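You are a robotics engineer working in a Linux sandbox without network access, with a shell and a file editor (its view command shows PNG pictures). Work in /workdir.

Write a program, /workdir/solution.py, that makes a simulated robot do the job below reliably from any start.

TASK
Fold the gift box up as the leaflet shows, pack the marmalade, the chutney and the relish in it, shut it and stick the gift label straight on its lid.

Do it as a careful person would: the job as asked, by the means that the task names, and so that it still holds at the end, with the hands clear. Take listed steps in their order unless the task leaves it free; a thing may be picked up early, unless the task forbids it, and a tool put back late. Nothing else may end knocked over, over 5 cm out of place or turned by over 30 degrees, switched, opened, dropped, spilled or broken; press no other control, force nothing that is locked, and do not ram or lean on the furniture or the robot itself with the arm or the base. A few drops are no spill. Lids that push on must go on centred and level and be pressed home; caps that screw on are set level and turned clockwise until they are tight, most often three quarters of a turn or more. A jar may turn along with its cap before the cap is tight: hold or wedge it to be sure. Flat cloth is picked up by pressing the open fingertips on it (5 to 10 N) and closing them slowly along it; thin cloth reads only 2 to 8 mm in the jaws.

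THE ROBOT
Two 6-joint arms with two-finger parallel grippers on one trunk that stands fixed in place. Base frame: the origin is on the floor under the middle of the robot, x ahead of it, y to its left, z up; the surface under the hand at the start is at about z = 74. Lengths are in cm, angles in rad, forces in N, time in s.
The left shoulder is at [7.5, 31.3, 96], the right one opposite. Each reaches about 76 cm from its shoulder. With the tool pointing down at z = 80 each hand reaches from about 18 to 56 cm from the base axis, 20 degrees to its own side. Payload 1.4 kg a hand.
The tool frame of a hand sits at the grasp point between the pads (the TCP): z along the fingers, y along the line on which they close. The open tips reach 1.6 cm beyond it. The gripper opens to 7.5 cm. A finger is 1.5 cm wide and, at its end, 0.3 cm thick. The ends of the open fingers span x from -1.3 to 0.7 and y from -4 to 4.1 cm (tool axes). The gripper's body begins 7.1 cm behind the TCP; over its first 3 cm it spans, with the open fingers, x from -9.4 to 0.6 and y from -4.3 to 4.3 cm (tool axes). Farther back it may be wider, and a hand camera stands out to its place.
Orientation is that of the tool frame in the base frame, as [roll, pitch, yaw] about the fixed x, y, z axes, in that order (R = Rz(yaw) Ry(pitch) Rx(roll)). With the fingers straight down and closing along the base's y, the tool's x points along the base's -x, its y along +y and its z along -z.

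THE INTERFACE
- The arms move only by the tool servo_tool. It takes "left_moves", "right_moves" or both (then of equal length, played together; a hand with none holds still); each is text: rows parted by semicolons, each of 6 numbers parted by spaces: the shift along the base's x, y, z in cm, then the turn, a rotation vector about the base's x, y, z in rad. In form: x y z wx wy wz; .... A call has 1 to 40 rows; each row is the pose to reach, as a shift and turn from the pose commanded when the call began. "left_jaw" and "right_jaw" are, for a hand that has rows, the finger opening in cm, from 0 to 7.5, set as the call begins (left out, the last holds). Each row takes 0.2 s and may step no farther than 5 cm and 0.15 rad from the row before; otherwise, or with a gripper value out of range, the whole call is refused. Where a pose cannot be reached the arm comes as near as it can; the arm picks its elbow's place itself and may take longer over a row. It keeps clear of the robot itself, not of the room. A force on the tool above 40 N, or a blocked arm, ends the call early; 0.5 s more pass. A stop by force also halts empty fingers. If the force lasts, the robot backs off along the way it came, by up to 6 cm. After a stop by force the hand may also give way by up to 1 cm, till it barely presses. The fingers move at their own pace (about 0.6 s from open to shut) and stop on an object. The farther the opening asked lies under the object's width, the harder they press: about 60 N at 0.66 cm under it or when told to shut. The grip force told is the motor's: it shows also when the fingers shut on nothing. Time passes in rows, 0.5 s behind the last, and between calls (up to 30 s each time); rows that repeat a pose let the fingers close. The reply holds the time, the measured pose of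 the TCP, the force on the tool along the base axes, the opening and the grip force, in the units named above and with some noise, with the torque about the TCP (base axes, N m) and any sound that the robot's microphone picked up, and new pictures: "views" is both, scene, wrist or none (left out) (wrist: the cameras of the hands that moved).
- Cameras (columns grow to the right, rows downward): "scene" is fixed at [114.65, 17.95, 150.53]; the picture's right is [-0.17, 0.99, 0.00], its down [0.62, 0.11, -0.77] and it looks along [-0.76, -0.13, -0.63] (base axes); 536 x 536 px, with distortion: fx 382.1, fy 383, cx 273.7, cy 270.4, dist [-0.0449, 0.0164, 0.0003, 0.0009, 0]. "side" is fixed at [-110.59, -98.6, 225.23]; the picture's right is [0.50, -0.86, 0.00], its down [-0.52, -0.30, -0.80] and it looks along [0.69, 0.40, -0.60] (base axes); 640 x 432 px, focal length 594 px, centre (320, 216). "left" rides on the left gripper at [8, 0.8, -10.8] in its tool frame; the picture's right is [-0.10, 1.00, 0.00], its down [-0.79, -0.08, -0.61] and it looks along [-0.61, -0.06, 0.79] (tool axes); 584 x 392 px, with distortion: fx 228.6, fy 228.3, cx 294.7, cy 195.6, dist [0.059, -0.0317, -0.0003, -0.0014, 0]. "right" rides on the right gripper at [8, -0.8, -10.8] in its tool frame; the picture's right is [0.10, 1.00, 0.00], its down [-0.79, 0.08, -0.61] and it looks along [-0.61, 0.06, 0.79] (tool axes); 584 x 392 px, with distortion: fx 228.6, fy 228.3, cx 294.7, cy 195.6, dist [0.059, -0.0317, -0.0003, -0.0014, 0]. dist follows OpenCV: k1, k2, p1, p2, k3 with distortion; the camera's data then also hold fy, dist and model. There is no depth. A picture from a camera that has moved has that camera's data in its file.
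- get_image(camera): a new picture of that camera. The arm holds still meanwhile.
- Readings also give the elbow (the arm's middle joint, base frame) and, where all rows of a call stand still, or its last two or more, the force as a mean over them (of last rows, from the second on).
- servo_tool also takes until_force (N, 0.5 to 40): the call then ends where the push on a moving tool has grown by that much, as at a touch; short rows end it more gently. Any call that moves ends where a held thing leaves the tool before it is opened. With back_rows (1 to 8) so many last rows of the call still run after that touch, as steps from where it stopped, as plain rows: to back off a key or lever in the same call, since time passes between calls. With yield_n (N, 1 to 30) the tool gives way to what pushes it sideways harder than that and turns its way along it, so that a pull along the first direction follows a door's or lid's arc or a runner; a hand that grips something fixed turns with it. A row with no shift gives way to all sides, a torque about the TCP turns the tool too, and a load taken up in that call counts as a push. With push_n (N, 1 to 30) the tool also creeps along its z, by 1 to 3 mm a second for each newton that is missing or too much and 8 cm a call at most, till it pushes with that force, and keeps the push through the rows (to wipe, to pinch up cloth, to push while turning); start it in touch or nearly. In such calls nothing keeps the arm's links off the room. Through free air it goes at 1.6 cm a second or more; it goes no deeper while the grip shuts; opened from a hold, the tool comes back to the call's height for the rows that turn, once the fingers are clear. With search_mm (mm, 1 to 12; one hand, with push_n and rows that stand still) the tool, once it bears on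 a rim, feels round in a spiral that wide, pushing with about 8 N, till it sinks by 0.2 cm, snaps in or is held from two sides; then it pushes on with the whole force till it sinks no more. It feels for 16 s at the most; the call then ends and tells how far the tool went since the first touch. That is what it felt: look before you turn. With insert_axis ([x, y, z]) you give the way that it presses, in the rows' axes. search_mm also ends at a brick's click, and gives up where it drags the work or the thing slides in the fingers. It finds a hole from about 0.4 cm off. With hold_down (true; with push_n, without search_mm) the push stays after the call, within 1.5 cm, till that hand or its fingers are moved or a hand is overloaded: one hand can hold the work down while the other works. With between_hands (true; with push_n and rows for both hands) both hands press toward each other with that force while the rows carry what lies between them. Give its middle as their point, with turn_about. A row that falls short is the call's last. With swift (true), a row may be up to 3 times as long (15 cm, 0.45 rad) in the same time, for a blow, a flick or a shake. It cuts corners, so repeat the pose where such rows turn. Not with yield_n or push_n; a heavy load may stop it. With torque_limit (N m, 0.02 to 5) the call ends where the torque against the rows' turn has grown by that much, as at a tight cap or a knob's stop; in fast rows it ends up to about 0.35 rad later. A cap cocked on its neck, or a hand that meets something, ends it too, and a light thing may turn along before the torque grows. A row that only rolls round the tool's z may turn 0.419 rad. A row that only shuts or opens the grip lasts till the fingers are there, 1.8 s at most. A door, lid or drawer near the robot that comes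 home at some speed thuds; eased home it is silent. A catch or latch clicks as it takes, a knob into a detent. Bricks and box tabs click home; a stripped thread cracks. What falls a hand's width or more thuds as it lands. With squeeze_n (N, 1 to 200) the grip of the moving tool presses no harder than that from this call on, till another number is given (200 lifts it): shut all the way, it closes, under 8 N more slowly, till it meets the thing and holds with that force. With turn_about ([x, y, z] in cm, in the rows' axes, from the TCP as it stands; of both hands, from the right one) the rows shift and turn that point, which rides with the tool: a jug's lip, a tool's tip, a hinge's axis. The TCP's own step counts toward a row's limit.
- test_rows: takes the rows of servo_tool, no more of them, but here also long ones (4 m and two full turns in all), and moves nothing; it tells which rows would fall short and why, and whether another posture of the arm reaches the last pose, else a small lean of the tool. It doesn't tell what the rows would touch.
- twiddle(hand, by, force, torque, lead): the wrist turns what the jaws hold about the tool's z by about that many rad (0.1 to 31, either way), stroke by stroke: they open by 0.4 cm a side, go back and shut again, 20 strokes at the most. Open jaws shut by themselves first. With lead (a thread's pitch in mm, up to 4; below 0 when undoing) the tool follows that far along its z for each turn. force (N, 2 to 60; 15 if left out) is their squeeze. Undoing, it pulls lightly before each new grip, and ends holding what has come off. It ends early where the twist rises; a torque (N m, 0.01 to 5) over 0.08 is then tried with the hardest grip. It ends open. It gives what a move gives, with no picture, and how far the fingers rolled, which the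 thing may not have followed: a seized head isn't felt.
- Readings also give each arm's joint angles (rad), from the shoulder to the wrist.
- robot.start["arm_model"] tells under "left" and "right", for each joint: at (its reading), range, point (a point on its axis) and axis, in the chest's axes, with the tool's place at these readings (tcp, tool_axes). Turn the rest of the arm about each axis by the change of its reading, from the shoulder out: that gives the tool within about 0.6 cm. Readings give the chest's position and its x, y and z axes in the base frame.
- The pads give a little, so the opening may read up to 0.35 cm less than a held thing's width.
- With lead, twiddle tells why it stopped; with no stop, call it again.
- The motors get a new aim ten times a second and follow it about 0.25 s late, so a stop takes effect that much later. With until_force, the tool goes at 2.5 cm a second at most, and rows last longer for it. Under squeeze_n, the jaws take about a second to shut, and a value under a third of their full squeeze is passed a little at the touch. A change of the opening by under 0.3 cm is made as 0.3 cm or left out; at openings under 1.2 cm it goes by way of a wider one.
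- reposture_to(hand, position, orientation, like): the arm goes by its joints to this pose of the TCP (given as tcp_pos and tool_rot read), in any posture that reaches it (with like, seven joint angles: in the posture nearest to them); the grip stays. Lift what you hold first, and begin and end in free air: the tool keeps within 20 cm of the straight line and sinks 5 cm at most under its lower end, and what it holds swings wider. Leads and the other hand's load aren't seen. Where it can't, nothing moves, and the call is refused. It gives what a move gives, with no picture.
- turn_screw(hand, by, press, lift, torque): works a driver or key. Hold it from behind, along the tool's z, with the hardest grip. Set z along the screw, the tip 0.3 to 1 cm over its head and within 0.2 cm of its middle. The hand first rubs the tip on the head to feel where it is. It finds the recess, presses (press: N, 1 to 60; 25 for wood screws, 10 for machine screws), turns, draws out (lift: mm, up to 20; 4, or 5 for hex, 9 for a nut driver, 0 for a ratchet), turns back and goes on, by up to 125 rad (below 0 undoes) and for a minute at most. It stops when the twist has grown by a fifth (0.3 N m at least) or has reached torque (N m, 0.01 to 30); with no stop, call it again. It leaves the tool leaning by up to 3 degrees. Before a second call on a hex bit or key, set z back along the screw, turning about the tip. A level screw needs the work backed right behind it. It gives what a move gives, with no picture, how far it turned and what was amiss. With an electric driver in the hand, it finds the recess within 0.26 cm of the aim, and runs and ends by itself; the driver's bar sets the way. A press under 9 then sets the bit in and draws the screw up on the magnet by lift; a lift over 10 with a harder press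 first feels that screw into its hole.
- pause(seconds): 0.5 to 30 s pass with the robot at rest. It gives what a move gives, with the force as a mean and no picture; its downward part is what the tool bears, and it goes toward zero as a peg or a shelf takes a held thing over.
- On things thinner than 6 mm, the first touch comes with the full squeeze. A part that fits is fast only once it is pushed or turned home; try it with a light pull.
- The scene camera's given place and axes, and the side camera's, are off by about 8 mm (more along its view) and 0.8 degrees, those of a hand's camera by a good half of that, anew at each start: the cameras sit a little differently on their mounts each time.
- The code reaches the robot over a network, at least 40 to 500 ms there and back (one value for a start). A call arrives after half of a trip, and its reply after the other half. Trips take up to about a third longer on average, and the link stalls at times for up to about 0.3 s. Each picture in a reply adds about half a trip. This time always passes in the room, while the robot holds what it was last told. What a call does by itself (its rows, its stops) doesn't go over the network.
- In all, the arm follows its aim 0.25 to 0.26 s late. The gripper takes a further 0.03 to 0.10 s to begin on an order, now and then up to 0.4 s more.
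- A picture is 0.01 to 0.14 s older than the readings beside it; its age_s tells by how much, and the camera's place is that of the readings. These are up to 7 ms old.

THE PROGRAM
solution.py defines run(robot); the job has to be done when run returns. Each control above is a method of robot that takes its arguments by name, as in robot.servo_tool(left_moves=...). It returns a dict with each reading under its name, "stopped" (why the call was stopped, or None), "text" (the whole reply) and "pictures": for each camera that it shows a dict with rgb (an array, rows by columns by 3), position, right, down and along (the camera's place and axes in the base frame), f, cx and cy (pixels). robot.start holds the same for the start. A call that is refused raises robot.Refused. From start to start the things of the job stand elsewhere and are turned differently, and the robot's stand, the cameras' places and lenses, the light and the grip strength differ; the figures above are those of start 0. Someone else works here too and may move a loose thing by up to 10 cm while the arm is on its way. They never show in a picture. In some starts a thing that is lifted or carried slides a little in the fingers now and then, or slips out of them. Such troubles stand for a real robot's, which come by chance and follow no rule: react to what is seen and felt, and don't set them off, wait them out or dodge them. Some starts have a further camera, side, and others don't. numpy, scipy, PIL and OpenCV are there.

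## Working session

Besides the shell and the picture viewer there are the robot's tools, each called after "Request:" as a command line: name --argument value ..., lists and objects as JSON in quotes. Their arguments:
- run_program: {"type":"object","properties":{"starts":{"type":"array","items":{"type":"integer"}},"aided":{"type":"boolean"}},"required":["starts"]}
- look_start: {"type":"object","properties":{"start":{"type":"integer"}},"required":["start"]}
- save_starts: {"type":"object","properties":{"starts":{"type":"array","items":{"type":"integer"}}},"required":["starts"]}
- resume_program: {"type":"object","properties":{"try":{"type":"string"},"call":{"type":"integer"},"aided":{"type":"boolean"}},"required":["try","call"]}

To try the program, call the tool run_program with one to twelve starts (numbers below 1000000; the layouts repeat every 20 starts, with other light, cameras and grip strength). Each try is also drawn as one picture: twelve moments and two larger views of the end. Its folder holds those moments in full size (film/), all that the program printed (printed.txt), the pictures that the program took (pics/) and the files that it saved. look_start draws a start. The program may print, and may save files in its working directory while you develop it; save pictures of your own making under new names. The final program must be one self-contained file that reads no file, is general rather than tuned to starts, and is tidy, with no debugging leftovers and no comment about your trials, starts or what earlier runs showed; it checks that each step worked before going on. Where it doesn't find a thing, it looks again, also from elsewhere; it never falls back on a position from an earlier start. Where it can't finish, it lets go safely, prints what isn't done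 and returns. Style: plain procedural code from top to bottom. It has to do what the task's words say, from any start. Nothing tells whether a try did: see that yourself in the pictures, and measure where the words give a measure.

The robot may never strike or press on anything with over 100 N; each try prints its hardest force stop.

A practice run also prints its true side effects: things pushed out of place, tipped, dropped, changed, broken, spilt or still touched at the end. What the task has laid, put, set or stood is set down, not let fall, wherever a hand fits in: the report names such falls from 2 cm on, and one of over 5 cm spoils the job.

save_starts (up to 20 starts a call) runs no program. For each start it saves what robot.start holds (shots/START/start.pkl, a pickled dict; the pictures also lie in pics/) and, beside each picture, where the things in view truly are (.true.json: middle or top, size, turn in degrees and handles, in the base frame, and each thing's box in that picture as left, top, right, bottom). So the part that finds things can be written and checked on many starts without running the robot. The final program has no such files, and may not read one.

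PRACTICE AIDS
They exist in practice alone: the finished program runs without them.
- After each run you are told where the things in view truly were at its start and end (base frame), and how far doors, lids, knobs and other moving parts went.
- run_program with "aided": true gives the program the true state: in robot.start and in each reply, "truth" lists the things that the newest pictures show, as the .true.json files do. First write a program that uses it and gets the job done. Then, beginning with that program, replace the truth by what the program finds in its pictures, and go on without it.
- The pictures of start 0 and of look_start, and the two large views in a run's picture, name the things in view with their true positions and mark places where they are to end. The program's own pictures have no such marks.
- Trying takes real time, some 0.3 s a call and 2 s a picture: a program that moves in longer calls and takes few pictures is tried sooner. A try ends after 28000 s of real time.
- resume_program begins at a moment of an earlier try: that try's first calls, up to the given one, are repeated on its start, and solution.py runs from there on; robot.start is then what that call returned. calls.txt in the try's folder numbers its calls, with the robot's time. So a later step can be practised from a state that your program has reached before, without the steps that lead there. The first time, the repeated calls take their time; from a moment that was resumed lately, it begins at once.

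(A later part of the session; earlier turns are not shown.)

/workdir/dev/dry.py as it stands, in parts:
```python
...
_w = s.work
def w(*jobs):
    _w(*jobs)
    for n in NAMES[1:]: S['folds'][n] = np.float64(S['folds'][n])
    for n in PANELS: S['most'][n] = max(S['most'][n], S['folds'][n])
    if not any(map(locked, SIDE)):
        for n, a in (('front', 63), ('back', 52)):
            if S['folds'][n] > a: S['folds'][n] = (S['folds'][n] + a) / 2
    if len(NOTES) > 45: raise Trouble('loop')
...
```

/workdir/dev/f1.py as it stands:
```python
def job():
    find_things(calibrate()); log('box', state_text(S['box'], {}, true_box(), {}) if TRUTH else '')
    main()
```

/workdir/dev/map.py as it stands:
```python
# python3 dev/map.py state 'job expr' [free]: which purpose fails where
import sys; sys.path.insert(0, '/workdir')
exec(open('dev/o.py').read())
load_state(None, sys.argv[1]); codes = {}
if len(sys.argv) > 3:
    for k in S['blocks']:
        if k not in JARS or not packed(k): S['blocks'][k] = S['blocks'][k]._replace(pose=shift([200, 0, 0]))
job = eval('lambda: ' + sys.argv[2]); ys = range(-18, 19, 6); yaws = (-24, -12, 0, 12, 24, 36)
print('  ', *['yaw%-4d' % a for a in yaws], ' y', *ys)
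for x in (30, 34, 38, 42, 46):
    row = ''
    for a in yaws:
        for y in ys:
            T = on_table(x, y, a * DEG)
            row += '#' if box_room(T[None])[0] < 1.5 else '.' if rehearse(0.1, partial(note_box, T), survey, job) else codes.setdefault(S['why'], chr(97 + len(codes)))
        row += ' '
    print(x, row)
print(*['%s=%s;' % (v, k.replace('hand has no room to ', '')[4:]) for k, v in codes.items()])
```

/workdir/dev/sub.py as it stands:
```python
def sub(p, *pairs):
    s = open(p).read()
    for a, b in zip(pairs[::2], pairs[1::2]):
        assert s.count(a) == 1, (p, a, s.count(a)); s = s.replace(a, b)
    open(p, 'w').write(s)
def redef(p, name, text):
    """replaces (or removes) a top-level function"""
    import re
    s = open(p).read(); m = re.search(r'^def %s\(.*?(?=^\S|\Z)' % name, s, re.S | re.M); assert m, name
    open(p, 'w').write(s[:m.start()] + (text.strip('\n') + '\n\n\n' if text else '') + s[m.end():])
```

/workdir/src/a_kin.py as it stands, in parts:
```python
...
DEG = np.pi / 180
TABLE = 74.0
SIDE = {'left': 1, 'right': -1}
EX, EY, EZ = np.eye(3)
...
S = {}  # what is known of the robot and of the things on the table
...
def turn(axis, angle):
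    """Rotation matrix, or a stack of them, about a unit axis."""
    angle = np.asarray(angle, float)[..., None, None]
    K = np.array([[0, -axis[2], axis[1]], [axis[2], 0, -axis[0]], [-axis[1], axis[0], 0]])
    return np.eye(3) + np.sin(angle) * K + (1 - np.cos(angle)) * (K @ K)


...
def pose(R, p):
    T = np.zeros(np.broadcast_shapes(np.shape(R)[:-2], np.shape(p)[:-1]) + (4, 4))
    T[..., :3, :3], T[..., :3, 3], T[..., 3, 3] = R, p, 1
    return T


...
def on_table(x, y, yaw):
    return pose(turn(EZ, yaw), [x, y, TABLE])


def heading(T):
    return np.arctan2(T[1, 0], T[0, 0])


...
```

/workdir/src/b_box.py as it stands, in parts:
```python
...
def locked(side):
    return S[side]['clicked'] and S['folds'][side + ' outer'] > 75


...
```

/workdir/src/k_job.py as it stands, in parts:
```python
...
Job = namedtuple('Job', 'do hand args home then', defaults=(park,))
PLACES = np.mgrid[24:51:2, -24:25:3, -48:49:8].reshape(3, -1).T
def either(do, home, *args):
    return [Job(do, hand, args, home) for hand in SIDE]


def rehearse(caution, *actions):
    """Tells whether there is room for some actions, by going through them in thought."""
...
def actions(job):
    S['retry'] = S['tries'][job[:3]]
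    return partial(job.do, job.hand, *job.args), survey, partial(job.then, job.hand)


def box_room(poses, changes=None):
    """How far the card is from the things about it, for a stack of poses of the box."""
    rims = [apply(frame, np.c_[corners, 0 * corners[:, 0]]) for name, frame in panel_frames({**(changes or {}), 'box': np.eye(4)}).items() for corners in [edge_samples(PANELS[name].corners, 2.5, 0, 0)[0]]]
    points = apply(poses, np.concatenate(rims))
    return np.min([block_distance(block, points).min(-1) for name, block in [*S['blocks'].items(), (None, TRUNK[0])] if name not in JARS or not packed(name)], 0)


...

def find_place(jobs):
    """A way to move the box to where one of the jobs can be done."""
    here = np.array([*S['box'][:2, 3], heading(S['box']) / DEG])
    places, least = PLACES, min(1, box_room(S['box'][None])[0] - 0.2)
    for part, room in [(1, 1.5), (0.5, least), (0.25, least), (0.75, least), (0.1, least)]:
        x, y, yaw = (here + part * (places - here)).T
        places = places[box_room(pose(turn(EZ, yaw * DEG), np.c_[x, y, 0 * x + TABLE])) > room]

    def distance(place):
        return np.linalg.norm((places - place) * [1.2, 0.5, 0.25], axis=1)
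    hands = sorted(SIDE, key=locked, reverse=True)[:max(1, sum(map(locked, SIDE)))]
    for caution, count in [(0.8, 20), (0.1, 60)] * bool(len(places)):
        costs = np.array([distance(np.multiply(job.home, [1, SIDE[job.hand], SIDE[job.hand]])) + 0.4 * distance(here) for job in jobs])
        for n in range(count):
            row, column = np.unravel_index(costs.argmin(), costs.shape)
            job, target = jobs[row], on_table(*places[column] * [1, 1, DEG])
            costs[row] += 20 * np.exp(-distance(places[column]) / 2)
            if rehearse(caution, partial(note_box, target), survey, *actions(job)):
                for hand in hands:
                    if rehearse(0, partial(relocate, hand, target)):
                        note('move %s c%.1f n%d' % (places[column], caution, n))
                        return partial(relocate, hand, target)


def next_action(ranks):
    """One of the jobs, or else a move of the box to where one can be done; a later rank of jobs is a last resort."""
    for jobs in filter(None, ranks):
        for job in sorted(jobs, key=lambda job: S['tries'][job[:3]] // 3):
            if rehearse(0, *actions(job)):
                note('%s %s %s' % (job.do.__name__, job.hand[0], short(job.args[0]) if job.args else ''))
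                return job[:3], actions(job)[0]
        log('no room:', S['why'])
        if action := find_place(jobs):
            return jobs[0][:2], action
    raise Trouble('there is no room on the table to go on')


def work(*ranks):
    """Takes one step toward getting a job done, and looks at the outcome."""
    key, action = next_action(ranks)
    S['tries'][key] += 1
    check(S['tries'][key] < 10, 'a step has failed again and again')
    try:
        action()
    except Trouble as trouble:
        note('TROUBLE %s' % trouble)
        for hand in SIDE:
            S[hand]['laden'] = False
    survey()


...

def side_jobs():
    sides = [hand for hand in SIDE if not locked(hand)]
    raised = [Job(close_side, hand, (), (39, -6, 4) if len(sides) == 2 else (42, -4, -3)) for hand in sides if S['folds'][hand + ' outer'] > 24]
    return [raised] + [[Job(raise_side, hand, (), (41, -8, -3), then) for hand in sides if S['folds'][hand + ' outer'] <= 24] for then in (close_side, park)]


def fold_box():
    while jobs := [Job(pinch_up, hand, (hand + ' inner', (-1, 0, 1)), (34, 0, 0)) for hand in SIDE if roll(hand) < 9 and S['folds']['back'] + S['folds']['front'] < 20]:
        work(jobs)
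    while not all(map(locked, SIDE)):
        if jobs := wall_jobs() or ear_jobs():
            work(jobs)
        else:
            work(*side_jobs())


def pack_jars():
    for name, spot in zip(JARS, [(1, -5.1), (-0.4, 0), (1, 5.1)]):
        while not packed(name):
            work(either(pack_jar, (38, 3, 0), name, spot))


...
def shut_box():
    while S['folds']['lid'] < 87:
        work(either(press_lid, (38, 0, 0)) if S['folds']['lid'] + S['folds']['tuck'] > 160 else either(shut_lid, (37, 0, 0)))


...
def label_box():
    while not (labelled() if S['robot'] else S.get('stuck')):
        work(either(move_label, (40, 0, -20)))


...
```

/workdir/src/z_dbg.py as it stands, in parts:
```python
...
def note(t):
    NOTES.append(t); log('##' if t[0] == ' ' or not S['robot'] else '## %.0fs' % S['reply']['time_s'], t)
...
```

```bash
cd /workdir && cat > /tmp/e.py <<'E'
exec(open('dev/sub.py').read())
redef('src/k_job.py', 'side_jobs', '''def side_jobs():
    """A side is raised only if there is a place where it can be closed, for it is in the way of closing the other one."""
    sides = [hand for hand in SIDE if not locked(hand)]
    closing = {hand: Job(close_side, hand, (), (39, -6, 4) if len(sides) == 2 else (42, -4, -3)) for hand in sides}
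    raising = [Job(raise_side, hand, (), (41, -8, -3)) for hand in sides if S['folds'][hand + ' outer'] <= 24]
    yield [closing[hand] for hand in sides if S['folds'][hand + ' outer'] > 24]
    yield [job._replace(then=close_side) for job in raising]
    yield [job for job in raising if rehearse(0, partial(note_fold, job.hand + ' outer', 82), partial(next_action, [[closing[job.hand]]]))]
''')
sub('src/k_job.py', "def work(*ranks):", "def work(ranks):", "work(*side_jobs())", "work(side_jobs())", "            work(jobs)", "            work([jobs])", "< 20]:\n        work(jobs)", "< 20]:\n        work([jobs])",
"work(either(pack_jar, (38, 3, 0), name, spot))", "work([either(pack_jar, (38, 3, 0), name, spot)])",
"work(either(press_lid, (38, 0, 0)) if S['folds']['lid'] + S['folds']['tuck'] > 160 else either(shut_lid, (37, 0, 0)))", "work([either(press_lid, (38, 0, 0)) if S['folds']['lid'] + S['folds']['tuck'] > 160 else either(shut_lid, (37, 0, 0))])",
"work(either(move_label, (40, 0, -20)))", "work([either(move_label, (40, 0, -20))])")
redef('src/k_job.py', 'find_place', '''def find_place(jobs, room, caution, count):
    """A way to move the box to where one of the jobs can be done; so many of the places with that much room are gone through."""
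    here = np.array([*S['box'][:2, 3], heading(S['box']) / DEG])
    places, least = PLACES, min(room / 1.5, box_room(S['box'][None])[0] - 0.2)
    for part in (1, 0.5, 0.25, 0.75, 0.1):
        x, y, yaw = (here + part * (places - here)).T
        places = places[box_room(pose(turn(EZ, yaw * DEG), np.c_[x, y, 0 * x + TABLE])) > (room if part == 1 else least)]

    def distance(place):
        return np.linalg.norm((places - place) * [1.2, 0.5, 0.25], axis=1)
    hands = sorted(SIDE, key=locked, reverse=True)[:max(1, sum(map(locked, SIDE)))]
    costs = np.array([distance(np.multiply(job.home, [1, SIDE[job.hand], SIDE[job.hand]])) + 0.4 * distance(here) for job in jobs])
    for n in range(min(count, costs.size)):
        row, column = np.unravel_index(costs.argmin(), costs.shape)
        job, target = jobs[row], on_table(*places[column] * [1, 1, DEG])
        costs[row] += 20 * np.exp(-distance(places[column]) / 2)
        if rehearse(caution, partial(note_box, target), survey, *actions(job)):
            for hand in hands:
                if rehearse(0, partial(relocate, hand, target)):
                    note('move %s c%.1f n%d' % (places[column], caution, n))
                    return partial(relocate, hand, target)
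''')
sub('src/k_job.py', "if action := find_place(jobs):", "if action := find_place(jobs, 1.5, 0.8, 20) or find_place(jobs, 1.2, 0.1, 50) or find_place(jobs, 0.5, 0, 100):")
sub('dev/map.py', "< 1.5 else", "< .5 else", "(30, 34, 38, 42, 46)", "eval(os.environ.get('XS', '30, 34, 38, 42, 46'))")
sub('dev/dry.py', "def w(*jobs):\n    _w(*jobs)", "def w(jobs):\n    _w(jobs)")
E
python3 /tmp/e.py && ./mk dev/f1.py && cp runs/dry15.pkl runs/dry15b.pkl; ./dr "15" "3" ; XS="33,34,35,36,37" python3 dev/map.py dry15b "(S['folds'].update({'right outer':0,'left outer':39}), close_side('left'))"
```

```text
15 OK 41s mn0;raisr;mn0;sweep.r;l;l;r;r;mc0.0 n1;raisr;closr;mn2;raisl;closl;
3 OK 28s raisr;mn0;sweep.l;l;l;r;r;raisr;closr;mn8;raisl;closl;mn0;
   yaw-24  yaw-12  yaw0    yaw12   yaw24   yaw36    y -18 -12 -6 0 6 12 18
33 .aaaaaa bbbaaaa bbbbaaa bbbbbaa bbbbbbb bbbcccc 
34 ..aaaaa cc.aaaa bbbbaaa bbbbbba bbbcc#c bbcc#cc 
35 ..a#aaa c..aaaa bbb.aaa bbccc#a bbccc#c bbcc##c 
36 ..a#aaa ..##aaa ccc.aaa cccc##a bccc##c bbcc##c 
37 ..###aa ..###aa cc##aaa cccc##a bccc##c bbcc##c 
a=right hold the walls up; b=left take the front wall; c=left roll its side over;
```

Request:
run_program --starts '[0,5,6,7,8,9,10,12,3,17,19,15]' --aided true

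```text
start 0: the program ran to its end; ended at 703 s after 350 calls; force stops 0; side effects: none; picture: runs/108_start0/film.png
truly, at the start (base frame, cm): gift box middle [30.9, -8.1, 74.1], turned -78.0 degrees; marmalade middle [43.5, 37.0, 76.7], turned -167.0 degrees; gift box inside top [31.3, -8.0, 74.3], turned -78.0 degrees; chutney middle [46.7, 29.4, 76.7], turned -158.0 degrees; relish middle [49.8, 21.9, 76.7], turned -149.0 degrees; gift label middle [39.3, -45.5, 81.5], turned -129.0 degrees; gift box front wall middle [22.3, -10.0, 74.1], turned to 0.0 degrees (shut 90.0, open 0.0); gift box right front ear middle [25.0, -21.7, 74.1], turned to -0.0 degrees (shut 90.0, open 0.0); gift box left front ear middle [19.8, 1.8, 74.1], turned to -0.0 degrees (shut 90.0, open 0.0); gift box right outer wall middle [33.8, -20.9, 74.1], turned to -0.0 degrees (shut 90.0, open 0.0); gift box left outer wall middle [28.1, 4.7, 74.1], turned to -0.0 degrees (shut 90.0, open 0.0); gift box back wall middle [39.7, -6.1, 74.1], turned to -0.0 degrees (shut 90.0, open 0.0); gift box right wall top middle [34.5, -24.4, 74.1], turned to 0.0 degrees (shut 90.0, open 0.0); gift box left wall top middle [27.4, 8.2, 74.1], turned to 0.0 degrees (shut 90.0, open 0.0); gift box right back ear middle [42.1, -17.9, 74.1], turned to 0.0 degrees (shut 90.0, open 0.0); gift box left back ear middle [36.9, 5.5, 74.1], turned to 0.0 degrees (shut 90.0, open 0.0)
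truly, at the end (base frame, cm): gift box middle [36.0, -9.1, 74.2], turned -107.0 degrees; marmalade middle [43.5, 37.0, 76.7], turned -167.0 degrees; gift box inside top [36.4, -9.2, 74.3], turned -107.0 degrees; chutney middle [46.7, 29.4, 76.7], turned -158.0 degrees; relish middle [49.8, 21.9, 76.7], turned -149.0 degrees; gift label middle [39.3, -45.5, 81.5], turned -129.0 degrees; gift box right lid wing middle [44.6, -23.3, 84.1], turned to 0.1 degrees (shut 90.0, open 0.0); gift box right back ear middle [38.4, -19.9, 78.1], turned to 86.7 degrees (shut 90.0, open 0.0); gift box left front ear middle [33.7, 1.5, 78.1], turned to 89.3 degrees (shut 90.0, open 0.0); gift box tuck flap middle [52.2, -14.0, 91.1], turned to -5.3 degrees (shut 90.0, open 0.0); gift box right inner wall middle [30.2, -28.4, 74.9], turned to 13.7 degrees (shut 90.0, open 0.0); gift box lid middle [47.8, -12.7, 84.1], turned to 4.8 degrees (shut 90.0, open 0.0); gift box right wall top middle [31.2, -25.1, 74.2], turned to 0.3 degrees (shut 90.0, open 0.0); gift box right outer wall middle [32.2, -21.6, 74.2], turned to -0.0 degrees (shut 90.0, open 0.0); gift box right front ear middle [25.5, -18.5, 76.7], turned to -0.9 degrees (shut 90.0, open 0.0); gift box left lid wing middle [51.0, -2.0, 84.1], turned to 0.0 degrees (shut 90.0, open 0.0)
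truly, parts that move: gift box front wall turns from 90 (shut) to 0 (open) degrees: 0 at the start, 0 to 137.3 on the way, 57 at the end; gift box right front ear turns from 90 (shut) to 0 (open) degrees: -0 at the start, -4.7 to -0 on the way, -0.9 at the end; gift box left front ear turns from 90 (shut) to 0 (open) degrees: -0 at the start, -4.7 to 168 on the way, 89.3 at the end; gift box right outer wall turns from 90 (shut) to 0 (open) degrees: -0 at the start, -0 to 0.2 on the way, -0 at the end; gift box left outer wall turns from 90 (shut) to 0 (open) degrees: -0 at the start, -0.7 to 2.1 on the way, -0 at the end; gift box back wall turns from 90 (shut) to 0 (open) degrees: -0 at the start, -0.1 to 69.4 on the way, 51.1 at the end; gift box right wall top turns from 90 (shut) to 0 (open) degrees: 0 at the start, -0.5 to 0.3 on the way, 0.3 at the end; gift box left wall top turns from 90 (shut) to 0 (open) degrees: 0 at the start, -0.6 to 0.8 on the way, 0.8 at the end
cal 0.96 n=12
GAVE UP a step has failed again and again ['TROUBLE the right hand finds no free way', 'fold_ear r rfe']
real 1560 cpu 236 jobs 32

start 5: the program ran to its end; ended at 1042 s after 559 calls; force stops 0; side effects: none; picture: runs/108_start5/film.png
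truly, at the start (base frame, cm): gift box middle [33.8, 8.0, 74.1], turned -66.0 degrees; marmalade middle [29.2, 40.1, 76.7], turned -57.0 degrees; gift box inside top [34.2, 8.2, 74.3], turned -66.0 degrees; chutney middle [35.3, 45.5, 76.7], turned -48.0 degrees; relish middle [41.5, 51.0, 76.7], turned -39.0 degrees; gift label middle [45.9, -34.0, 81.5], turned -78.0 degrees; gift box front wall middle [25.7, 4.4, 74.1], turned to 0.0 degrees (shut 90.0, open 0.0); gift box right front ear middle [30.7, -6.5, 74.1], turned to -0.0 degrees (shut 90.0, open 0.0); gift box left front ear middle [20.9, 15.4, 74.1], turned to -0.0 degrees (shut 90.0, open 0.0); gift box right outer wall middle [39.2, -3.9, 74.1], turned to -0.0 degrees (shut 90.0, open 0.0); gift box left outer wall middle [28.5, 20.0, 74.1], turned to -0.0 degrees (shut 90.0, open 0.0); gift box right wall top middle [40.7, -7.2, 74.1], turned to 0.0 degrees (shut 90.0, open 0.0); gift box back wall middle [42.0, 11.7, 74.1], turned to -0.0 degrees (shut 90.0, open 0.0); gift box right back ear middle [46.7, 0.7, 74.1], turned to 0.0 degrees (shut 90.0, open 0.0); gift box left wall top middle [27.0, 23.3, 74.1], turned to 0.0 degrees (shut 90.0, open 0.0); gift box right inner wall middle [42.1, -10.4, 74.1], turned to 0.0 degrees (shut 90.0, open 0.0)
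truly, at the end (base frame, cm): gift box middle [38.9, -6.2, 74.1], turned -94.0 degrees; marmalade middle [40.7, -12.8, 76.4], turned -166.0 degrees; gift box inside top [39.3, -6.2, 74.3], turned -94.0 degrees; chutney middle [37.8, -6.4, 76.4], turned 168.0 degrees; relish middle [39.5, -1.1, 76.4], turned -152.0 degrees; gift label middle [45.9, -34.0, 81.5], turned -78.0 degrees; gift box right lid wing middle [39.6, -14.4, 85.0], turned to 103.4 degrees (shut 90.0, open 0.0); gift box tuck flap middle [39.7, -6.2, 93.7], turned to -4.3 degrees (shut 90.0, open 0.0); gift box left lid wing middle [40.9, 1.9, 85.0], turned to 101.5 degrees (shut 90.0, open 0.0); gift box lid middle [42.5, -6.4, 85.8], turned to 19.5 degrees (shut 90.0, open 0.0); gift box right wall top middle [38.2, -15.6, 80.7], turned to 75.2 degrees (shut 90.0, open 0.0); gift box left wall top middle [39.6, 3.3, 80.8], turned to 72.7 degrees (shut 90.0, open 0.0); gift box right inner wall middle [38.2, -15.3, 77.6], turned to 104.0 degrees (shut 90.0, open 0.0); gift box right outer wall middle [38.1, -16.0, 77.4], turned to 89.8 degrees (shut 90.0, open 0.0); gift box left inner wall middle [39.6, 2.9, 77.7], turned to 106.4 degrees (shut 90.0, open 0.0); gift box left outer wall middle [39.7, 3.6, 77.4], turned to 89.8 degrees (shut 90.0, open 0.0)
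truly, parts that move: gift box front wall turns from 90 (shut) to 0 (open) degrees: 0 at the start, 0 to 137.2 on the way, 89.5 at the end; gift box right front ear turns from 90 (shut) to 0 (open) degrees: -0 at the start, -4.3 to 162.6 on the way, 89.5 at the end; gift box left front ear turns from 90 (shut) to 0 (open) degrees: -0 at the start, -4.3 to 157.3 on the way, 89.5 at the end; gift box right outer wall turns from 90 (shut) to 0 (open) degrees: -0 at the start, -0.1 to 90.4 on the way, 89.8 at the end; gift box left outer wall turns from 90 (shut) to 0 (open) degrees: -0 at the start, -0.1 to 90.5 on the way, 89.8 at the end; gift box right wall top turns from 90 (shut) to 0 (open) degrees: 0 at the start, -0.4 to 80.3 on the way, 75.2 at the end; gift box back wall turns from 90 (shut) to 0 (open) degrees: -0 at the start, -0 to 91.9 on the way, 91.2 at the end; gift box right back ear turns from 90 (shut) to 0 (open) degrees: 0 at the start, -1.3 to 146.2 on the way, 89.5 at the end
cal 1.33 n=12
GAVE UP there is no room on the table to go on ['shut_lid l ', 'TROUBLE a wing is not in the box']
real 2756 cpu 199 jobs 24

start 6: the program ran to its end; ended at 1044 s after 574 calls; force stops 0; side effects: none; picture: runs/108_start6/film.png
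truly, at the start (base frame, cm): gift box middle [41.3, -3.1, 74.1], turned -89.0 degrees; marmalade middle [39.5, 31.5, 76.7], turned -92.0 degrees; gift box inside top [41.7, -3.0, 74.3], turned -89.0 degrees; chutney middle [47.7, 32.5, 76.7], turned -83.0 degrees; relish middle [55.8, 33.5, 76.7], turned -74.0 degrees; gift label middle [53.3, -37.6, 81.5], turned -80.0 degrees; gift box left inner wall middle [40.9, 17.1, 74.1], turned to 0.0 degrees (shut 90.0, open 0.0); gift box left wall top middle [41.0, 13.6, 74.1], turned to 0.0 degrees (shut 90.0, open 0.0); gift box left front ear middle [32.3, 8.7, 74.1], turned to -0.0 degrees (shut 90.0, open 0.0); gift box left outer wall middle [41.0, 10.0, 74.1], turned to -0.0 degrees (shut 90.0, open 0.0); label feeder middle [57.3, -36.9, 77.7], turned -80.0 degrees; jar tray middle [47.7, 32.5, 74.6], turned -83.0 degrees; gift box right inner wall middle [41.8, -23.3, 74.1], turned to 0.0 degrees (shut 90.0, open 0.0); gift box left back ear middle [49.8, 9.1, 74.1], turned to 0.0 degrees (shut 90.0, open 0.0); gift box right wall top middle [41.7, -19.7, 74.1], turned to 0.0 degrees (shut 90.0, open 0.0); gift box front wall middle [32.4, -3.3, 74.1], turned to 0.0 degrees (shut 90.0, open 0.0)
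truly, at the end (base frame, cm): gift box middle [40.6, -5.9, 74.1], turned -90.0 degrees; marmalade middle [43.2, -12.4, 76.4], turned -104.0 degrees; gift box inside top [41.0, -5.9, 74.3], turned -90.0 degrees; chutney middle [38.3, -7.5, 76.4], turned -170.0 degrees; relish middle [40.9, -0.6, 76.4], turned -85.0 degrees; gift label middle [53.3, -37.6, 81.5], turned -80.0 degrees; gift box right lid wing middle [41.0, -14.0, 83.8], turned to 103.2 degrees (shut 90.0, open 0.0); gift box tuck flap middle [36.9, -5.9, 89.0], turned to 66.5 degrees (shut 90.0, open 0.0); gift box left lid wing middle [41.1, 2.3, 83.8], turned to 101.4 degrees (shut 90.0, open 0.0); gift box right wall top middle [40.5, -15.4, 80.6], turned to 91.0 degrees (shut 90.0, open 0.0); gift box lid middle [42.9, -5.9, 85.1], turned to 34.2 degrees (shut 90.0, open 0.0); gift box left wall top middle [40.7, 3.6, 80.7], turned to 77.8 degrees (shut 90.0, open 0.0); gift box right outer wall middle [40.5, -15.7, 77.4], turned to 89.6 degrees (shut 90.0, open 0.0); gift box left inner wall middle [40.7, 3.2, 77.6], turned to 101.4 degrees (shut 90.0, open 0.0); gift box left outer wall middle [40.7, 4.0, 77.4], turned to 89.7 degrees (shut 90.0, open 0.0); gift box front wall middle [34.9, -5.9, 77.4], turned to 89.4 degrees (shut 90.0, open 0.0)
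truly, parts that move: gift box left inner wall turns from 90 (shut) to 0 (open) degrees: 0 at the start, 0 to 121.8 on the way, 101.4 at the end; gift box left wall top turns from 90 (shut) to 0 (open) degrees: 0 at the start, -0.5 to 80.5 on the way, 77.8 at the end; gift box left front ear turns from 90 (shut) to 0 (open) degrees: -0 at the start, -4.8 to 169.3 on the way, 89.5 at the end; gift box left outer wall turns from 90 (shut) to 0 (open) degrees: -0 at the start, -0 to 90.4 on the way, 89.7 at the end; gift box right inner wall turns from 90 (shut) to 0 (open) degrees: 0 at the start, -0.1 to 107.4 on the way, 88.4 at the end; gift box left back ear turns from 90 (shut) to 0 (open) degrees: 0 at the start, -1.3 to 152.9 on the way, 89.5 at the end; gift box right wall top turns from 90 (shut) to 0 (open) degrees: 0 at the start, -0.5 to 92.5 on the way, 91 at the end; gift box front wall turns from 90 (shut) to 0 (open) degrees: 0 at the start, 0 to 137.2 on the way, 89.4 at the end
cal 1.02 n=12
GAVE UP there is no room on the table to go on ['pack_jar l relish', 'shut_lid l ']
real 2934 cpu 186 jobs 24

start 7: the program ran to its end; ended at 1121 s after 585 calls; force stops 0; side effects: none; picture: runs/108_start7/film.png
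truly, at the start (base frame, cm): gift box middle [32.6, -5.0, 74.1], turned -103.0 degrees; marmalade middle [63.6, 24.0, 76.7], turned 83.0 degrees; gift box inside top [32.9, -5.1, 74.3], turned -103.0 degrees; chutney middle [55.4, 23.7, 76.7], turned 92.0 degrees; relish middle [47.2, 23.3, 76.7], turned 101.0 degrees; gift label middle [34.1, -43.8, 81.5], turned -104.0 degrees; gift box right outer wall middle [29.6, -17.8, 74.1], turned to -0.0 degrees (shut 90.0, open 0.0); gift box right wall top middle [28.7, -21.3, 74.1], turned to 0.0 degrees (shut 90.0, open 0.0); gift box right front ear middle [21.3, -14.7, 74.1], turned to -0.0 degrees (shut 90.0, open 0.0); gift box right back ear middle [38.3, -18.7, 74.1], turned to 0.0 degrees (shut 90.0, open 0.0); gift box right inner wall middle [27.9, -24.7, 74.1], turned to 0.0 degrees (shut 90.0, open 0.0); gift box front wall middle [23.9, -3.0, 74.1], turned to 0.0 degrees (shut 90.0, open 0.0); gift box back wall middle [41.2, -7.1, 74.1], turned to -0.0 degrees (shut 90.0, open 0.0); gift box right lid wing middle [47.2, -19.9, 74.1], turned to 0.0 degrees (shut 90.0, open 0.0); gift box lid middle [49.7, -9.1, 74.1], turned to -0.0 degrees (shut 90.0, open 0.0); gift box left outer wall middle [35.6, 7.7, 74.1], turned to -0.0 degrees (shut 90.0, open 0.0)
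truly, at the end (base frame, cm): gift box middle [37.9, 0.1, 74.1], turned -93.0 degrees; marmalade middle [38.9, -6.0, 76.4], turned 44.0 degrees; gift box inside top [38.3, 0.1, 74.3], turned -93.0 degrees; chutney middle [37.0, -0.2, 76.4], turned 84.0 degrees; relish middle [39.7, 5.7, 76.4], turned -174.0 degrees; gift label middle [34.1, -43.8, 81.5], turned -104.0 degrees; gift box tuck flap middle [38.1, 0.1, 93.5], turned to 1.6 degrees (shut 90.0, open 0.0); gift box right lid wing middle [38.8, -8.1, 84.9], turned to 103.5 degrees (shut 90.0, open 0.0); gift box left lid wing middle [39.6, 8.3, 84.9], turned to 101.5 degrees (shut 90.0, open 0.0); gift box lid middle [41.4, 0.0, 85.7], turned to 21.1 degrees (shut 90.0, open 0.0); gift box left wall top middle [38.4, 9.6, 80.7], turned to 74.8 degrees (shut 90.0, open 0.0); gift box right wall top middle [37.4, -9.4, 80.7], turned to 84.9 degrees (shut 90.0, open 0.0); gift box left inner wall middle [38.4, 9.3, 77.6], turned to 104.3 degrees (shut 90.0, open 0.0); gift box left outer wall middle [38.4, 10.0, 77.4], turned to 89.8 degrees (shut 90.0, open 0.0); gift box right inner wall middle [37.5, -9.0, 77.5], turned to 94.4 degrees (shut 90.0, open 0.0); gift box right outer wall middle [37.4, -9.7, 77.4], turned to 89.6 degrees (shut 90.0, open 0.0)
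truly, parts that move: gift box right outer wall turns from 90 (shut) to 0 (open) degrees: -0 at the start, -0 to 90.5 on the way, 89.6 at the end; gift box right wall top turns from 90 (shut) to 0 (open) degrees: 0 at the start, -2.5 to 96.2 on the way, 84.9 at the end; gift box right front ear turns from 90 (shut) to 0 (open) degrees: -0 at the start, -6.2 to 158.2 on the way, 89.5 at the end; gift box right back ear turns from 90 (shut) to 0 (open) degrees: 0 at the start, -1.4 to 160.4 on the way, 89.5 at the end; gift box right inner wall turns from 90 (shut) to 0 (open) degrees: 0 at the start, 0 to 99.4 on the way, 94.4 at the end; gift box front wall turns from 90 (shut) to 0 (open) degrees: 0 at the start, 0 to 138.1 on the way, 89.5 at the end; gift box back wall turns from 90 (shut) to 0 (open) degrees: -0 at the start, -0.1 to 91.2 on the way, 91.2 at the end; gift box right lid wing turns from 90 (shut) to 0 (open) degrees: 0 at the start, 0 to 172 on the way, 103.5 at the end
cal 1.19 n=12
GAVE UP there is no room on the table to go on ['shut_lid l ', 'TROUBLE the left hand has no room to fold the flap']
real 3021 cpu 223 jobs 27

start 8: the program ran to its end; ended at 1056 s after 577 calls; force stops 0; side effects: jam box flap is still touched; picture: runs/108_start8/film.png
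truly, at the start (base frame, cm): gift box middle [41.0, -6.3, 74.1], turned -76.0 degrees; marmalade middle [48.7, 29.9, 76.7], turned -128.0 degrees; gift box inside top [41.3, -6.2, 74.3], turned -76.0 degrees; chutney middle [55.9, 26.0, 76.7], turned -119.0 degrees; relish middle [63.1, 22.1, 76.7], turned -110.0 degrees; gift label middle [54.8, -47.5, 81.5], turned -60.0 degrees; gift box right front ear middle [35.4, -20.1, 74.1], turned to -0.0 degrees (shut 90.0, open 0.0); gift box right inner wall middle [45.9, -25.9, 74.1], turned to 0.0 degrees (shut 90.0, open 0.0); label feeder middle [58.3, -45.5, 77.7], turned -60.0 degrees; gift box right wall top middle [45.1, -22.5, 74.1], turned to 0.0 degrees (shut 90.0, open 0.0); gift box right outer wall middle [44.2, -19.0, 74.1], turned to -0.0 degrees (shut 90.0, open 0.0); jar tray middle [55.9, 26.0, 74.6], turned -119.0 degrees; gift box left inner wall middle [36.0, 13.3, 74.1], turned to 0.0 degrees (shut 90.0, open 0.0)
truly, at the end (base frame, cm): gift box middle [37.6, -0.2, 74.1], turned -93.0 degrees; marmalade middle [39.6, -6.8, 76.4], turned -136.0 degrees; gift box inside top [38.0, -0.2, 74.3], turned -93.0 degrees; chutney middle [36.5, -2.1, 76.4], turned 41.0 degrees; relish middle [38.2, 5.0, 76.4], turned -165.0 degrees; gift label middle [54.8, -47.5, 81.5], turned -60.0 degrees; gift box tuck flap middle [37.1, -0.1, 93.1], turned to -12.7 degrees (shut 90.0, open 0.0); gift box left lid wing middle [38.8, 8.0, 84.4], turned to 101.4 degrees (shut 90.0, open 0.0); gift box right lid wing middle [38.1, -8.3, 84.4], turned to 103.4 degrees (shut 90.0, open 0.0); gift box lid middle [40.5, -0.3, 85.5], turned to 27.0 degrees (shut 90.0, open 0.0); gift box left wall top middle [38.0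, 9.3, 80.7], turned to 80.9 degrees (shut 90.0, open 0.0); gift box right wall top middle [37.1, -9.7, 80.7], turned to 81.6 degrees (shut 90.0, open 0.0); gift box left inner wall middle [38.0, 9.0, 77.6], turned to 98.4 degrees (shut 90.0, open 0.0); gift box left outer wall middle [38.0, 9.7, 77.4], turned to 89.6 degrees (shut 90.0, open 0.0); gift box left front ear middle [34.8, 9.5, 77.3], turned to 89.5 degrees (shut 90.0, open 0.0); gift box right inner wall middle [37.2, -9.3, 77.6], turned to 97.7 degrees (shut 90.0, open 0.0)
truly, parts that move: gift box right front ear turns from 90 (shut) to 0 (open) degrees: -0 at the start, -5.5 to 166.4 on the way, 89.5 at the end; gift box right inner wall turns from 90 (shut) to 0 (open) degrees: 0 at the start, 0 to 125.1 on the way, 97.7 at the end; gift box right wall top turns from 90 (shut) to 0 (open) degrees: 0 at the start, -0.4 to 84.7 on the way, 81.6 at the end; gift box right outer wall turns from 90 (shut) to 0 (open) degrees: -0 at the start, -0 to 90.5 on the way, 89.6 at the end; gift box left inner wall turns from 90 (shut) to 0 (open) degrees: 0 at the start, 0 to 115.8 on the way, 98.4 at the end; gift box left wall top turns from 90 (shut) to 0 (open) degrees: 0 at the start, -0.5 to 96.5 on the way, 80.9 at the end; gift box front wall turns from 90 (shut) to 0 (open) degrees: 0 at the start, 0 to 137.8 on the way, 89.5 at the end; gift box right back ear turns from 90 (shut) to 0 (open) degrees: 0 at the start, -1.3 to 153.1 on the way, 89.5 at the end
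cal 1.91 n=12
GAVE UP there is no room on the table to go on ['shut_lid l ', 'TROUBLE the left hand has no room to fold the flap']
real 2946 cpu 207 jobs 25

start 9: the program ran to its end; ended at 1175 s after 659 calls; force stops 1, the hardest at 40 N; side effects: none; picture: runs/108_start9/film.png
truly, at the start (base frame, cm): gift box middle [35.3, 2.1, 74.1], turned -79.0 degrees; marmalade middle [43.5, 27.5, 76.7], turned 24.0 degrees; gift box inside top [35.7, 2.2, 74.3], turned -79.0 degrees; chutney middle [39.0, 34.4, 76.7], turned 33.0 degrees; relish middle [34.5, 41.2, 76.7], turned 42.0 degrees; gift label middle [41.8, -32.0, 81.5], turned -110.0 degrees; gift box front wall middle [26.6, 0.3, 74.1], turned to 0.0 degrees (shut 90.0, open 0.0); gift box right front ear middle [29.1, -11.4, 74.1], turned to -0.0 degrees (shut 90.0, open 0.0); gift box right outer wall middle [37.9, -10.8, 74.1], turned to -0.0 degrees (shut 90.0, open 0.0); gift box left front ear middle [24.3, 12.1, 74.1], turned to -0.0 degrees (shut 90.0, open 0.0); gift box right wall top middle [38.6, -14.3, 74.1], turned to 0.0 degrees (shut 90.0, open 0.0); gift box left inner wall middle [31.3, 21.9, 74.1], turned to 0.0 degrees (shut 90.0, open 0.0); gift box left outer wall middle [32.7, 14.9, 74.1], turned to -0.0 degrees (shut 90.0, open 0.0); gift box back wall middle [44.0, 3.8, 74.1], turned to -0.0 degrees (shut 90.0, open 0.0); gift box left wall top middle [32.0, 18.4, 74.1], turned to 0.0 degrees (shut 90.0, open 0.0); gift box right inner wall middle [39.3, -17.7, 74.1], turned to 0.0 degrees (shut 90.0, open 0.0)
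truly, at the end (base frame, cm): gift box middle [39.6, 6.4, 74.1], turned -90.0 degrees; marmalade middle [41.0, -0.3, 76.4], turned -111.0 degrees; chutney middle [37.3, 4.7, 76.4], turned -147.0 degrees; relish middle [39.8, 11.5, 76.4], turned -30.0 degrees; gift label middle [41.8, -32.4, 81.5], turned -109.0 degrees; gift box right lid wing middle [40.1, -1.7, 83.9], turned to 103.2 degrees (shut 90.0, open 0.0); gift box left lid wing middle [40.0, 14.6, 83.9], turned to 103.2 degrees (shut 90.0, open 0.0); gift box tuck flap middle [36.1, 6.4, 89.1], turned to 68.1 degrees (shut 90.0, open 0.0); gift box lid middle [42.0, 6.4, 85.2], turned to 32.7 degrees (shut 90.0, open 0.0); gift box right wall top middle [39.6, -3.1, 80.8], turned to 72.7 degrees (shut 90.0, open 0.0); gift box left wall top middle [39.5, 15.9, 80.7], turned to 84.1 degrees (shut 90.0, open 0.0); gift box right inner wall middle [39.6, -2.7, 77.7], turned to 106.4 degrees (shut 90.0, open 0.0); gift box left inner wall middle [39.5, 15.6, 77.5], turned to 95.3 degrees (shut 90.0, open 0.0); gift box left outer wall middle [39.5, 16.3, 77.4], turned to 89.6 degrees (shut 90.0, open 0.0); gift box right outer wall middle [39.6, -3.4, 77.4], turned to 89.8 degrees (shut 90.0, open 0.0); gift box back wall middle [45.1, 6.5, 77.4], turned to 91.2 degrees (shut 90.0, open 0.0)
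truly, parts that move: gift box front wall turns from 90 (shut) to 0 (open) degrees: 0 at the start, 0 to 135.8 on the way, 89.4 at the end; gift box right front ear turns from 90 (shut) to 0 (open) degrees: -0 at the start, -2.3 to 169 on the way, 89.5 at the end; gift box right outer wall turns from 90 (shut) to 0 (open) degrees: -0 at the start, -0.1 to 90.5 on the way, 89.8 at the end; gift box left front ear turns from 90 (shut) to 0 (open) degrees: -0 at the start, -2.3 to 161 on the way, 89.5 at the end; gift box right wall top turns from 90 (shut) to 0 (open) degrees: 0 at the start, -2.1 to 99.1 on the way, 72.7 at the end; gift box left inner wall turns from 90 (shut) to 0 (open) degrees: 0 at the start, 0 to 125.8 on the way, 95.3 at the end; gift box left outer wall turns from 90 (shut) to 0 (open) degrees: -0 at the start, -0.1 to 90.6 on the way, 89.6 at the end; gift box back wall turns from 90 (shut) to 0 (open) degrees: -0 at the start, -0.1 to 91.2 on the way, 91.2 at the end
cal 1.04 n=12
GAVE UP there is no room on the table to go on ['TROUBLE the left hand has no room to fold the flap', 'shut_lid r ']
real 3255 cpu 240 jobs 32

start 10: the program ran to its end; ended at 818 s after 410 calls; force stops 0; side effects: none; picture: runs/108_start10/film.png
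truly, at the start (base frame, cm): gift box middle [34.4, 3.9, 74.1], turned -72.0 degrees; marmalade middle [50.6, 46.6, 76.7], turned 146.0 degrees; gift box inside top [34.8, 4.0, 74.3], turned -72.0 degrees; chutney middle [47.1, 39.2, 76.7], turned 155.0 degrees; relish middle [43.6, 31.7, 76.7], turned 164.0 degrees; gift label middle [45.6, -42.9, 81.5], turned -49.0 degrees; gift box front wall middle [25.9, 1.1, 74.1], turned to 0.0 degrees (shut 90.0, open 0.0); gift box left inner wall middle [28.2, 23.1, 74.1], turned to 0.0 degrees (shut 90.0, open 0.0); gift box left wall top middle [29.3, 19.7, 74.1], turned to 0.0 degrees (shut 90.0, open 0.0); gift box left outer wall middle [30.4, 16.3, 74.1], turned to -0.0 degrees (shut 90.0, open 0.0); gift box right front ear middle [29.7, -10.3, 74.1], turned to -0.0 degrees (shut 90.0, open 0.0); gift box left back ear middle [39.0, 18.0, 74.1], turned to 0.0 degrees (shut 90.0, open 0.0); gift box right outer wall middle [38.4, -8.6, 74.1], turned to -0.0 degrees (shut 90.0, open 0.0); gift box left front ear middle [22.4, 12.6, 74.1], turned to -0.0 degrees (shut 90.0, open 0.0); gift box right wall top middle [39.5, -12.0, 74.1], turned to 0.0 degrees (shut 90.0, open 0.0); gift box left lid wing middle [47.8, 19.8, 74.1], turned to 0.0 degrees (shut 90.0, open 0.0)
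truly, at the end (base frame, cm): gift box middle [42.3, -9.2, 74.1], turned -86.0 degrees; marmalade middle [50.6, 46.6, 76.7], turned 146.0 degrees; gift box inside top [42.7, -9.2, 74.3], turned -86.0 degrees; chutney middle [47.1, 39.2, 76.7], turned 155.0 degrees; relish middle [43.6, 31.7, 76.7], turned 164.0 degrees; gift label middle [45.6, -42.9, 81.5], turned -49.0 degrees; gift box left inner wall middle [41.5, 4.1, 82.7], turned to 30.0 degrees (shut 90.0, open 0.0); gift box right lid wing middle [55.8, -19.4, 83.5], turned to 0.0 degrees (shut 90.0, open 0.0); gift box right front ear middle [38.8, -18.8, 77.8], turned to 91.9 degrees (shut 90.0, open 0.0); gift box right back ear middle [47.8, -18.8, 78.0], turned to 80.3 degrees (shut 90.0, open 0.0); gift box left lid wing middle [54.3, 2.7, 83.5], turned to 0.1 degrees (shut 90.0, open 0.0); gift box left wall top middle [41.4, 5.0, 79.3], turned to 29.7 degrees (shut 90.0, open 0.0); gift box lid middle [55.0, -8.4, 83.5], turned to -23.5 degrees (shut 90.0, open 0.0); gift box right outer wall middle [43.2, -22.3, 74.2], turned to 0.0 degrees (shut 90.0, open 0.0); gift box front wall middle [35.8, -9.6, 77.2], turned to 73.9 degrees (shut 90.0, open 0.0); gift box left back ear middle [46.5, 0.5, 78.1], turned to 92.9 degrees (shut 90.0, open 0.0)
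truly, parts that move: gift box front wall turns from 90 (shut) to 0 (open) degrees: 0 at the start, 0 to 136.7 on the way, 73.9 at the end; gift box left inner wall turns from 90 (shut) to 0 (open) degrees: 0 at the start, 0 to 59.9 on the way, 30 at the end; gift box left wall top turns from 90 (shut) to 0 (open) degrees: 0 at the start, -0.6 to 56.3 on the way, 29.7 at the end; gift box left outer wall turns from 90 (shut) to 0 (open) degrees: -0 at the start, -0 to 90.4 on the way, 88.7 at the end; gift box right front ear turns from 90 (shut) to 0 (open) degrees: -0 at the start, -3.7 to 170.2 on the way, 91.9 at the end; gift box left back ear turns from 90 (shut) to 0 (open) degrees: 0 at the start, -1.3 to 169.6 on the way, 92.9 at the end; gift box right outer wall turns from 90 (shut) to 0 (open) degrees: -0 at the start, -0.4 to 0.3 on the way, 0 at the end; gift box left front ear turns from 90 (shut) to 0 (open) degrees: -0 at the start, -3.7 to 157.4 on the way, 89.1 at the end
cal 1.02 n=12
GAVE UP there is no room on the table to go on ['close_side l ', 'TROUBLE the fingers are caught on top of the wall']
real 1815 cpu 125 jobs 19

start 12: the program ran to its end; ended at 1221 s after 689 calls; force stops 0; side effects: none; picture: runs/108_start12/film.png
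truly, at the start (base frame, cm): gift box middle [24.7, 4.0, 74.1], turned -110.0 degrees; marmalade middle [47.4, 36.8, 76.7], turned 74.0 degrees; gift box inside top [25.1, 3.8, 74.3], turned -110.0 degrees; chutney middle [39.3, 37.9, 76.7], turned 83.0 degrees; relish middle [31.2, 38.9, 76.7], turned 92.0 degrees; gift label middle [45.4, -35.0, 81.5], turned -40.0 degrees; label feeder middle [48.0, -31.9, 77.7], turned -40.0 degrees; jar tray middle [39.3, 37.9, 74.6], turned 83.0 degrees; gift box right inner wall middle [17.8, -15.0, 74.1], turned to 0.0 degrees (shut 90.0, open 0.0); gift box right lid wing middle [37.5, -12.5, 74.1], turned to 0.0 degrees (shut 90.0, open 0.0); gift box right back ear middle [28.9, -10.3, 74.1], turned to 0.0 degrees (shut 90.0, open 0.0); gift box right wall top middle [19.0, -11.7, 74.1], turned to -0.0 degrees (shut 90.0, open 0.0); gift box right outer wall middle [20.2, -8.4, 74.1], turned to -0.0 degrees (shut 90.0, open 0.0); gift box left inner wall middle [31.7, 22.9, 74.1], turned to 0.0 degrees (shut 90.0, open 0.0); gift box lid middle [41.3, -2.1, 74.1], turned to -0.0 degrees (shut 90.0, open 0.0); gift box tuck flap middle [49.2, -5.0, 74.1], turned to -0.0 degrees (shut 90.0, open 0.0)
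truly, at the end (base frame, cm): gift box middle [38.9, -5.6, 74.1], turned -96.0 degrees; marmalade middle [40.4, -12.5, 76.4], turned -72.0 degrees; gift box inside top [39.3, -5.7, 74.3], turned -96.0 degrees; chutney middle [37.5, -6.9, 76.4], turned 22.0 degrees; relish middle [39.9, -0.7, 76.4], turned -2.0 degrees; gift label middle [45.4, -35.0, 81.5], turned -40.0 degrees; gift box tuck flap middle [39.2, -5.6, 93.5], turned to -1.7 degrees (shut 90.0, open 0.0); gift box right lid wing middle [39.3, -13.8, 84.9], turned to 103.4 degrees (shut 90.0, open 0.0); gift box left lid wing middle [41.0, 2.4, 84.9], turned to 101.7 degrees (shut 90.0, open 0.0); gift box right wall top middle [37.9, -15.1, 80.7], turned to 82.0 degrees (shut 90.0, open 0.0); gift box left wall top middle [39.9, 3.9, 80.7], turned to 81.1 degrees (shut 90.0, open 0.0); gift box lid middle [42.3, -6.0, 85.7], turned to 21.1 degrees (shut 90.0, open 0.0); gift box right inner wall middle [37.9, -14.7, 77.5], turned to 97.3 degrees (shut 90.0, open 0.0); gift box right outer wall middle [37.9, -15.4, 77.4], turned to 89.6 degrees (shut 90.0, open 0.0); gift box left inner wall middle [39.9, 3.5, 77.6], turned to 98.2 degrees (shut 90.0, open 0.0); gift box left outer wall middle [39.9, 4.2, 77.4], turned to 89.6 degrees (shut 90.0, open 0.0)
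truly, parts that move: gift box right inner wall turns from 90 (shut) to 0 (open) degrees: 0 at the start, 0 to 99.6 on the way, 97.3 at the end; gift box right lid wing turns from 90 (shut) to 0 (open) degrees: 0 at the start, 0 to 172 on the way, 103.4 at the end; gift box right back ear turns from 90 (shut) to 0 (open) degrees: 0 at the start, -4.7 to 150.3 on the way, 89.5 at the end; gift box right wall top turns from 90 (shut) to 0 (open) degrees: -0 at the start, -0.6 to 95.6 on the way, 82 at the end; gift box right outer wall turns from 90 (shut) to 0 (open) degrees: -0 at the start, -0 to 90.4 on the way, 89.6 at the end; gift box left inner wall turns from 90 (shut) to 0 (open) degrees: 0 at the start, -0.1 to 111.1 on the way, 98.2 at the end; gift box lid turns from 90 (shut) to 0 (open) degrees: -0 at the start, -44.2 to 42.1 on the way, 21.1 at the end; gift box tuck flap turns from 90 (shut) to 0 (open) degrees: -0 at the start, -21 to 91 on the way, -1.7 at the end
cal 1.05 n=12
GAVE UP there is no room on the table to go on ['shut_lid l ', 'TROUBLE the left hand has no room to fold the flap']
real 3280 cpu 214 jobs 33

start 3: the program ran to its end; ended at 465 s after 263 calls; force stops 0; side effects: none; picture: runs/108_start3/film.png
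truly, at the start (base frame, cm): gift box middle [27.3, -7.9, 74.1], turned -98.0 degrees; marmalade middle [38.8, 25.6, 76.7], turned 95.0 degrees; gift box inside top [27.7, -8.0, 74.3], turned -98.0 degrees; chutney middle [30.8, 23.6, 76.7], turned 104.0 degrees; relish middle [22.8, 21.6, 76.7], turned 113.0 degrees; gift label middle [49.4, -38.7, 81.5], turned -60.0 degrees; gift box left inner wall middle [29.9, 12.1, 74.1], turned to 0.0 degrees (shut 90.0, open 0.0); jar tray middle [30.8, 23.6, 74.6], turned 104.0 degrees; gift box left wall top middle [29.5, 8.6, 74.1], turned to 0.0 degrees (shut 90.0, open 0.0); gift box left outer wall middle [29.0, 5.1, 74.1], turned to -0.0 degrees (shut 90.0, open 0.0); gift box left back ear middle [37.6, 2.8, 74.1], turned to 0.0 degrees (shut 90.0, open 0.0); gift box front wall middle [18.5, -6.8, 74.1], turned to 0.0 degrees (shut 90.0, open 0.0); gift box right outer wall middle [25.6, -20.9, 74.1], turned to -0.0 degrees (shut 90.0, open 0.0); gift box back wall middle [36.1, -9.1, 74.1], turned to -0.0 degrees (shut 90.0, open 0.0); gift box left lid wing middle [46.3, 0.8, 74.1], turned to 0.0 degrees (shut 90.0, open 0.0); gift box right front ear middle [17.0, -18.7, 74.1], turned to -0.0 degrees (shut 90.0, open 0.0)
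truly, at the end (base frame, cm): gift box middle [27.0, -7.8, 74.2], turned -97.0 degrees; marmalade middle [38.8, 25.6, 76.7], turned 95.0 degrees; gift box inside top [27.4, -7.8, 74.3], turned -97.0 degrees; chutney middle [30.8, 23.6, 76.7], turned 104.0 degrees; relish middle [22.8, 21.6, 76.7], turned 113.0 degrees; gift label middle [49.4, -38.7, 81.5], turned -60.0 degrees; gift box right outer wall middle [25.3, -20.7, 74.2], turned to 0.1 degrees (shut 90.0, open 0.0); gift box right wall top middle [24.9, -24.3, 74.2], turned to -0.6 degrees (shut 90.0, open 0.0); gift box left outer wall middle [28.7, 5.2, 74.2], turned to 0.0 degrees (shut 90.0, open 0.0); gift box left wall top middle [29.2, 8.8, 74.2], turned to 0.3 degrees (shut 90.0, open 0.0); gift box right front ear middle [16.8, -18.5, 74.2], turned to 0.0 degrees (shut 90.0, open 0.0); gift box left inner wall middle [29.6, 12.2, 74.9], turned to 13.7 degrees (shut 90.0, open 0.0); gift box right inner wall middle [24.4, -27.7, 74.7], turned to 11.0 degrees (shut 90.0, open 0.0); gift box left front ear middle [19.9, 5.3, 74.2], turned to 0.0 degrees (shut 90.0, open 0.0); gift box right back ear middle [34.2, -20.8, 74.2], turned to 0.0 degrees (shut 90.0, open 0.0); gift box left back ear middle [37.3, 3.0, 74.2], turned to 0.0 degrees (shut 90.0, open 0.0)
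truly, parts that move: gift box left inner wall turns from 90 (shut) to 0 (open) degrees: 0 at the start, 0 to 38.6 on the way, 13.7 at the end; gift box left wall top turns from 90 (shut) to 0 (open) degrees: 0 at the start, -0.4 to 0.7 on the way, 0.3 at the end; gift box left outer wall turns from 90 (shut) to 0 (open) degrees: -0 at the start, -0.4 to 0.1 on the way, 0 at the end; gift box left back ear turns from 90 (shut) to 0 (open) degrees: 0 at the start, 0 to 0 on the way, 0 at the end; gift box front wall turns from 90 (shut) to 0 (open) degrees: 0 at the start, 0 to 0 on the way, 0 at the end; gift box right outer wall turns from 90 (shut) to 0 (open) degrees: -0 at the start, -0 to 0.1 on the way, 0.1 at the end; gift box back wall turns from 90 (shut) to 0 (open) degrees: -0 at the start, -0 to 0.2 on the way, 0.1 at the end; gift box left lid wing turns from 90 (shut) to 0 (open) degrees: 0 at the start, 0 to 0.1 on the way, 0.1 at the end
cal 1.57 n=12
GAVE UP a step has failed again and again ['pinch_up r tuck', 'pinch_up r tuck']
real 860 cpu 30 jobs 13

start 17: the program ran to its end; ended at 1076 s after 584 calls; force stops 0; side effects: none; picture: runs/108_start17/film.png
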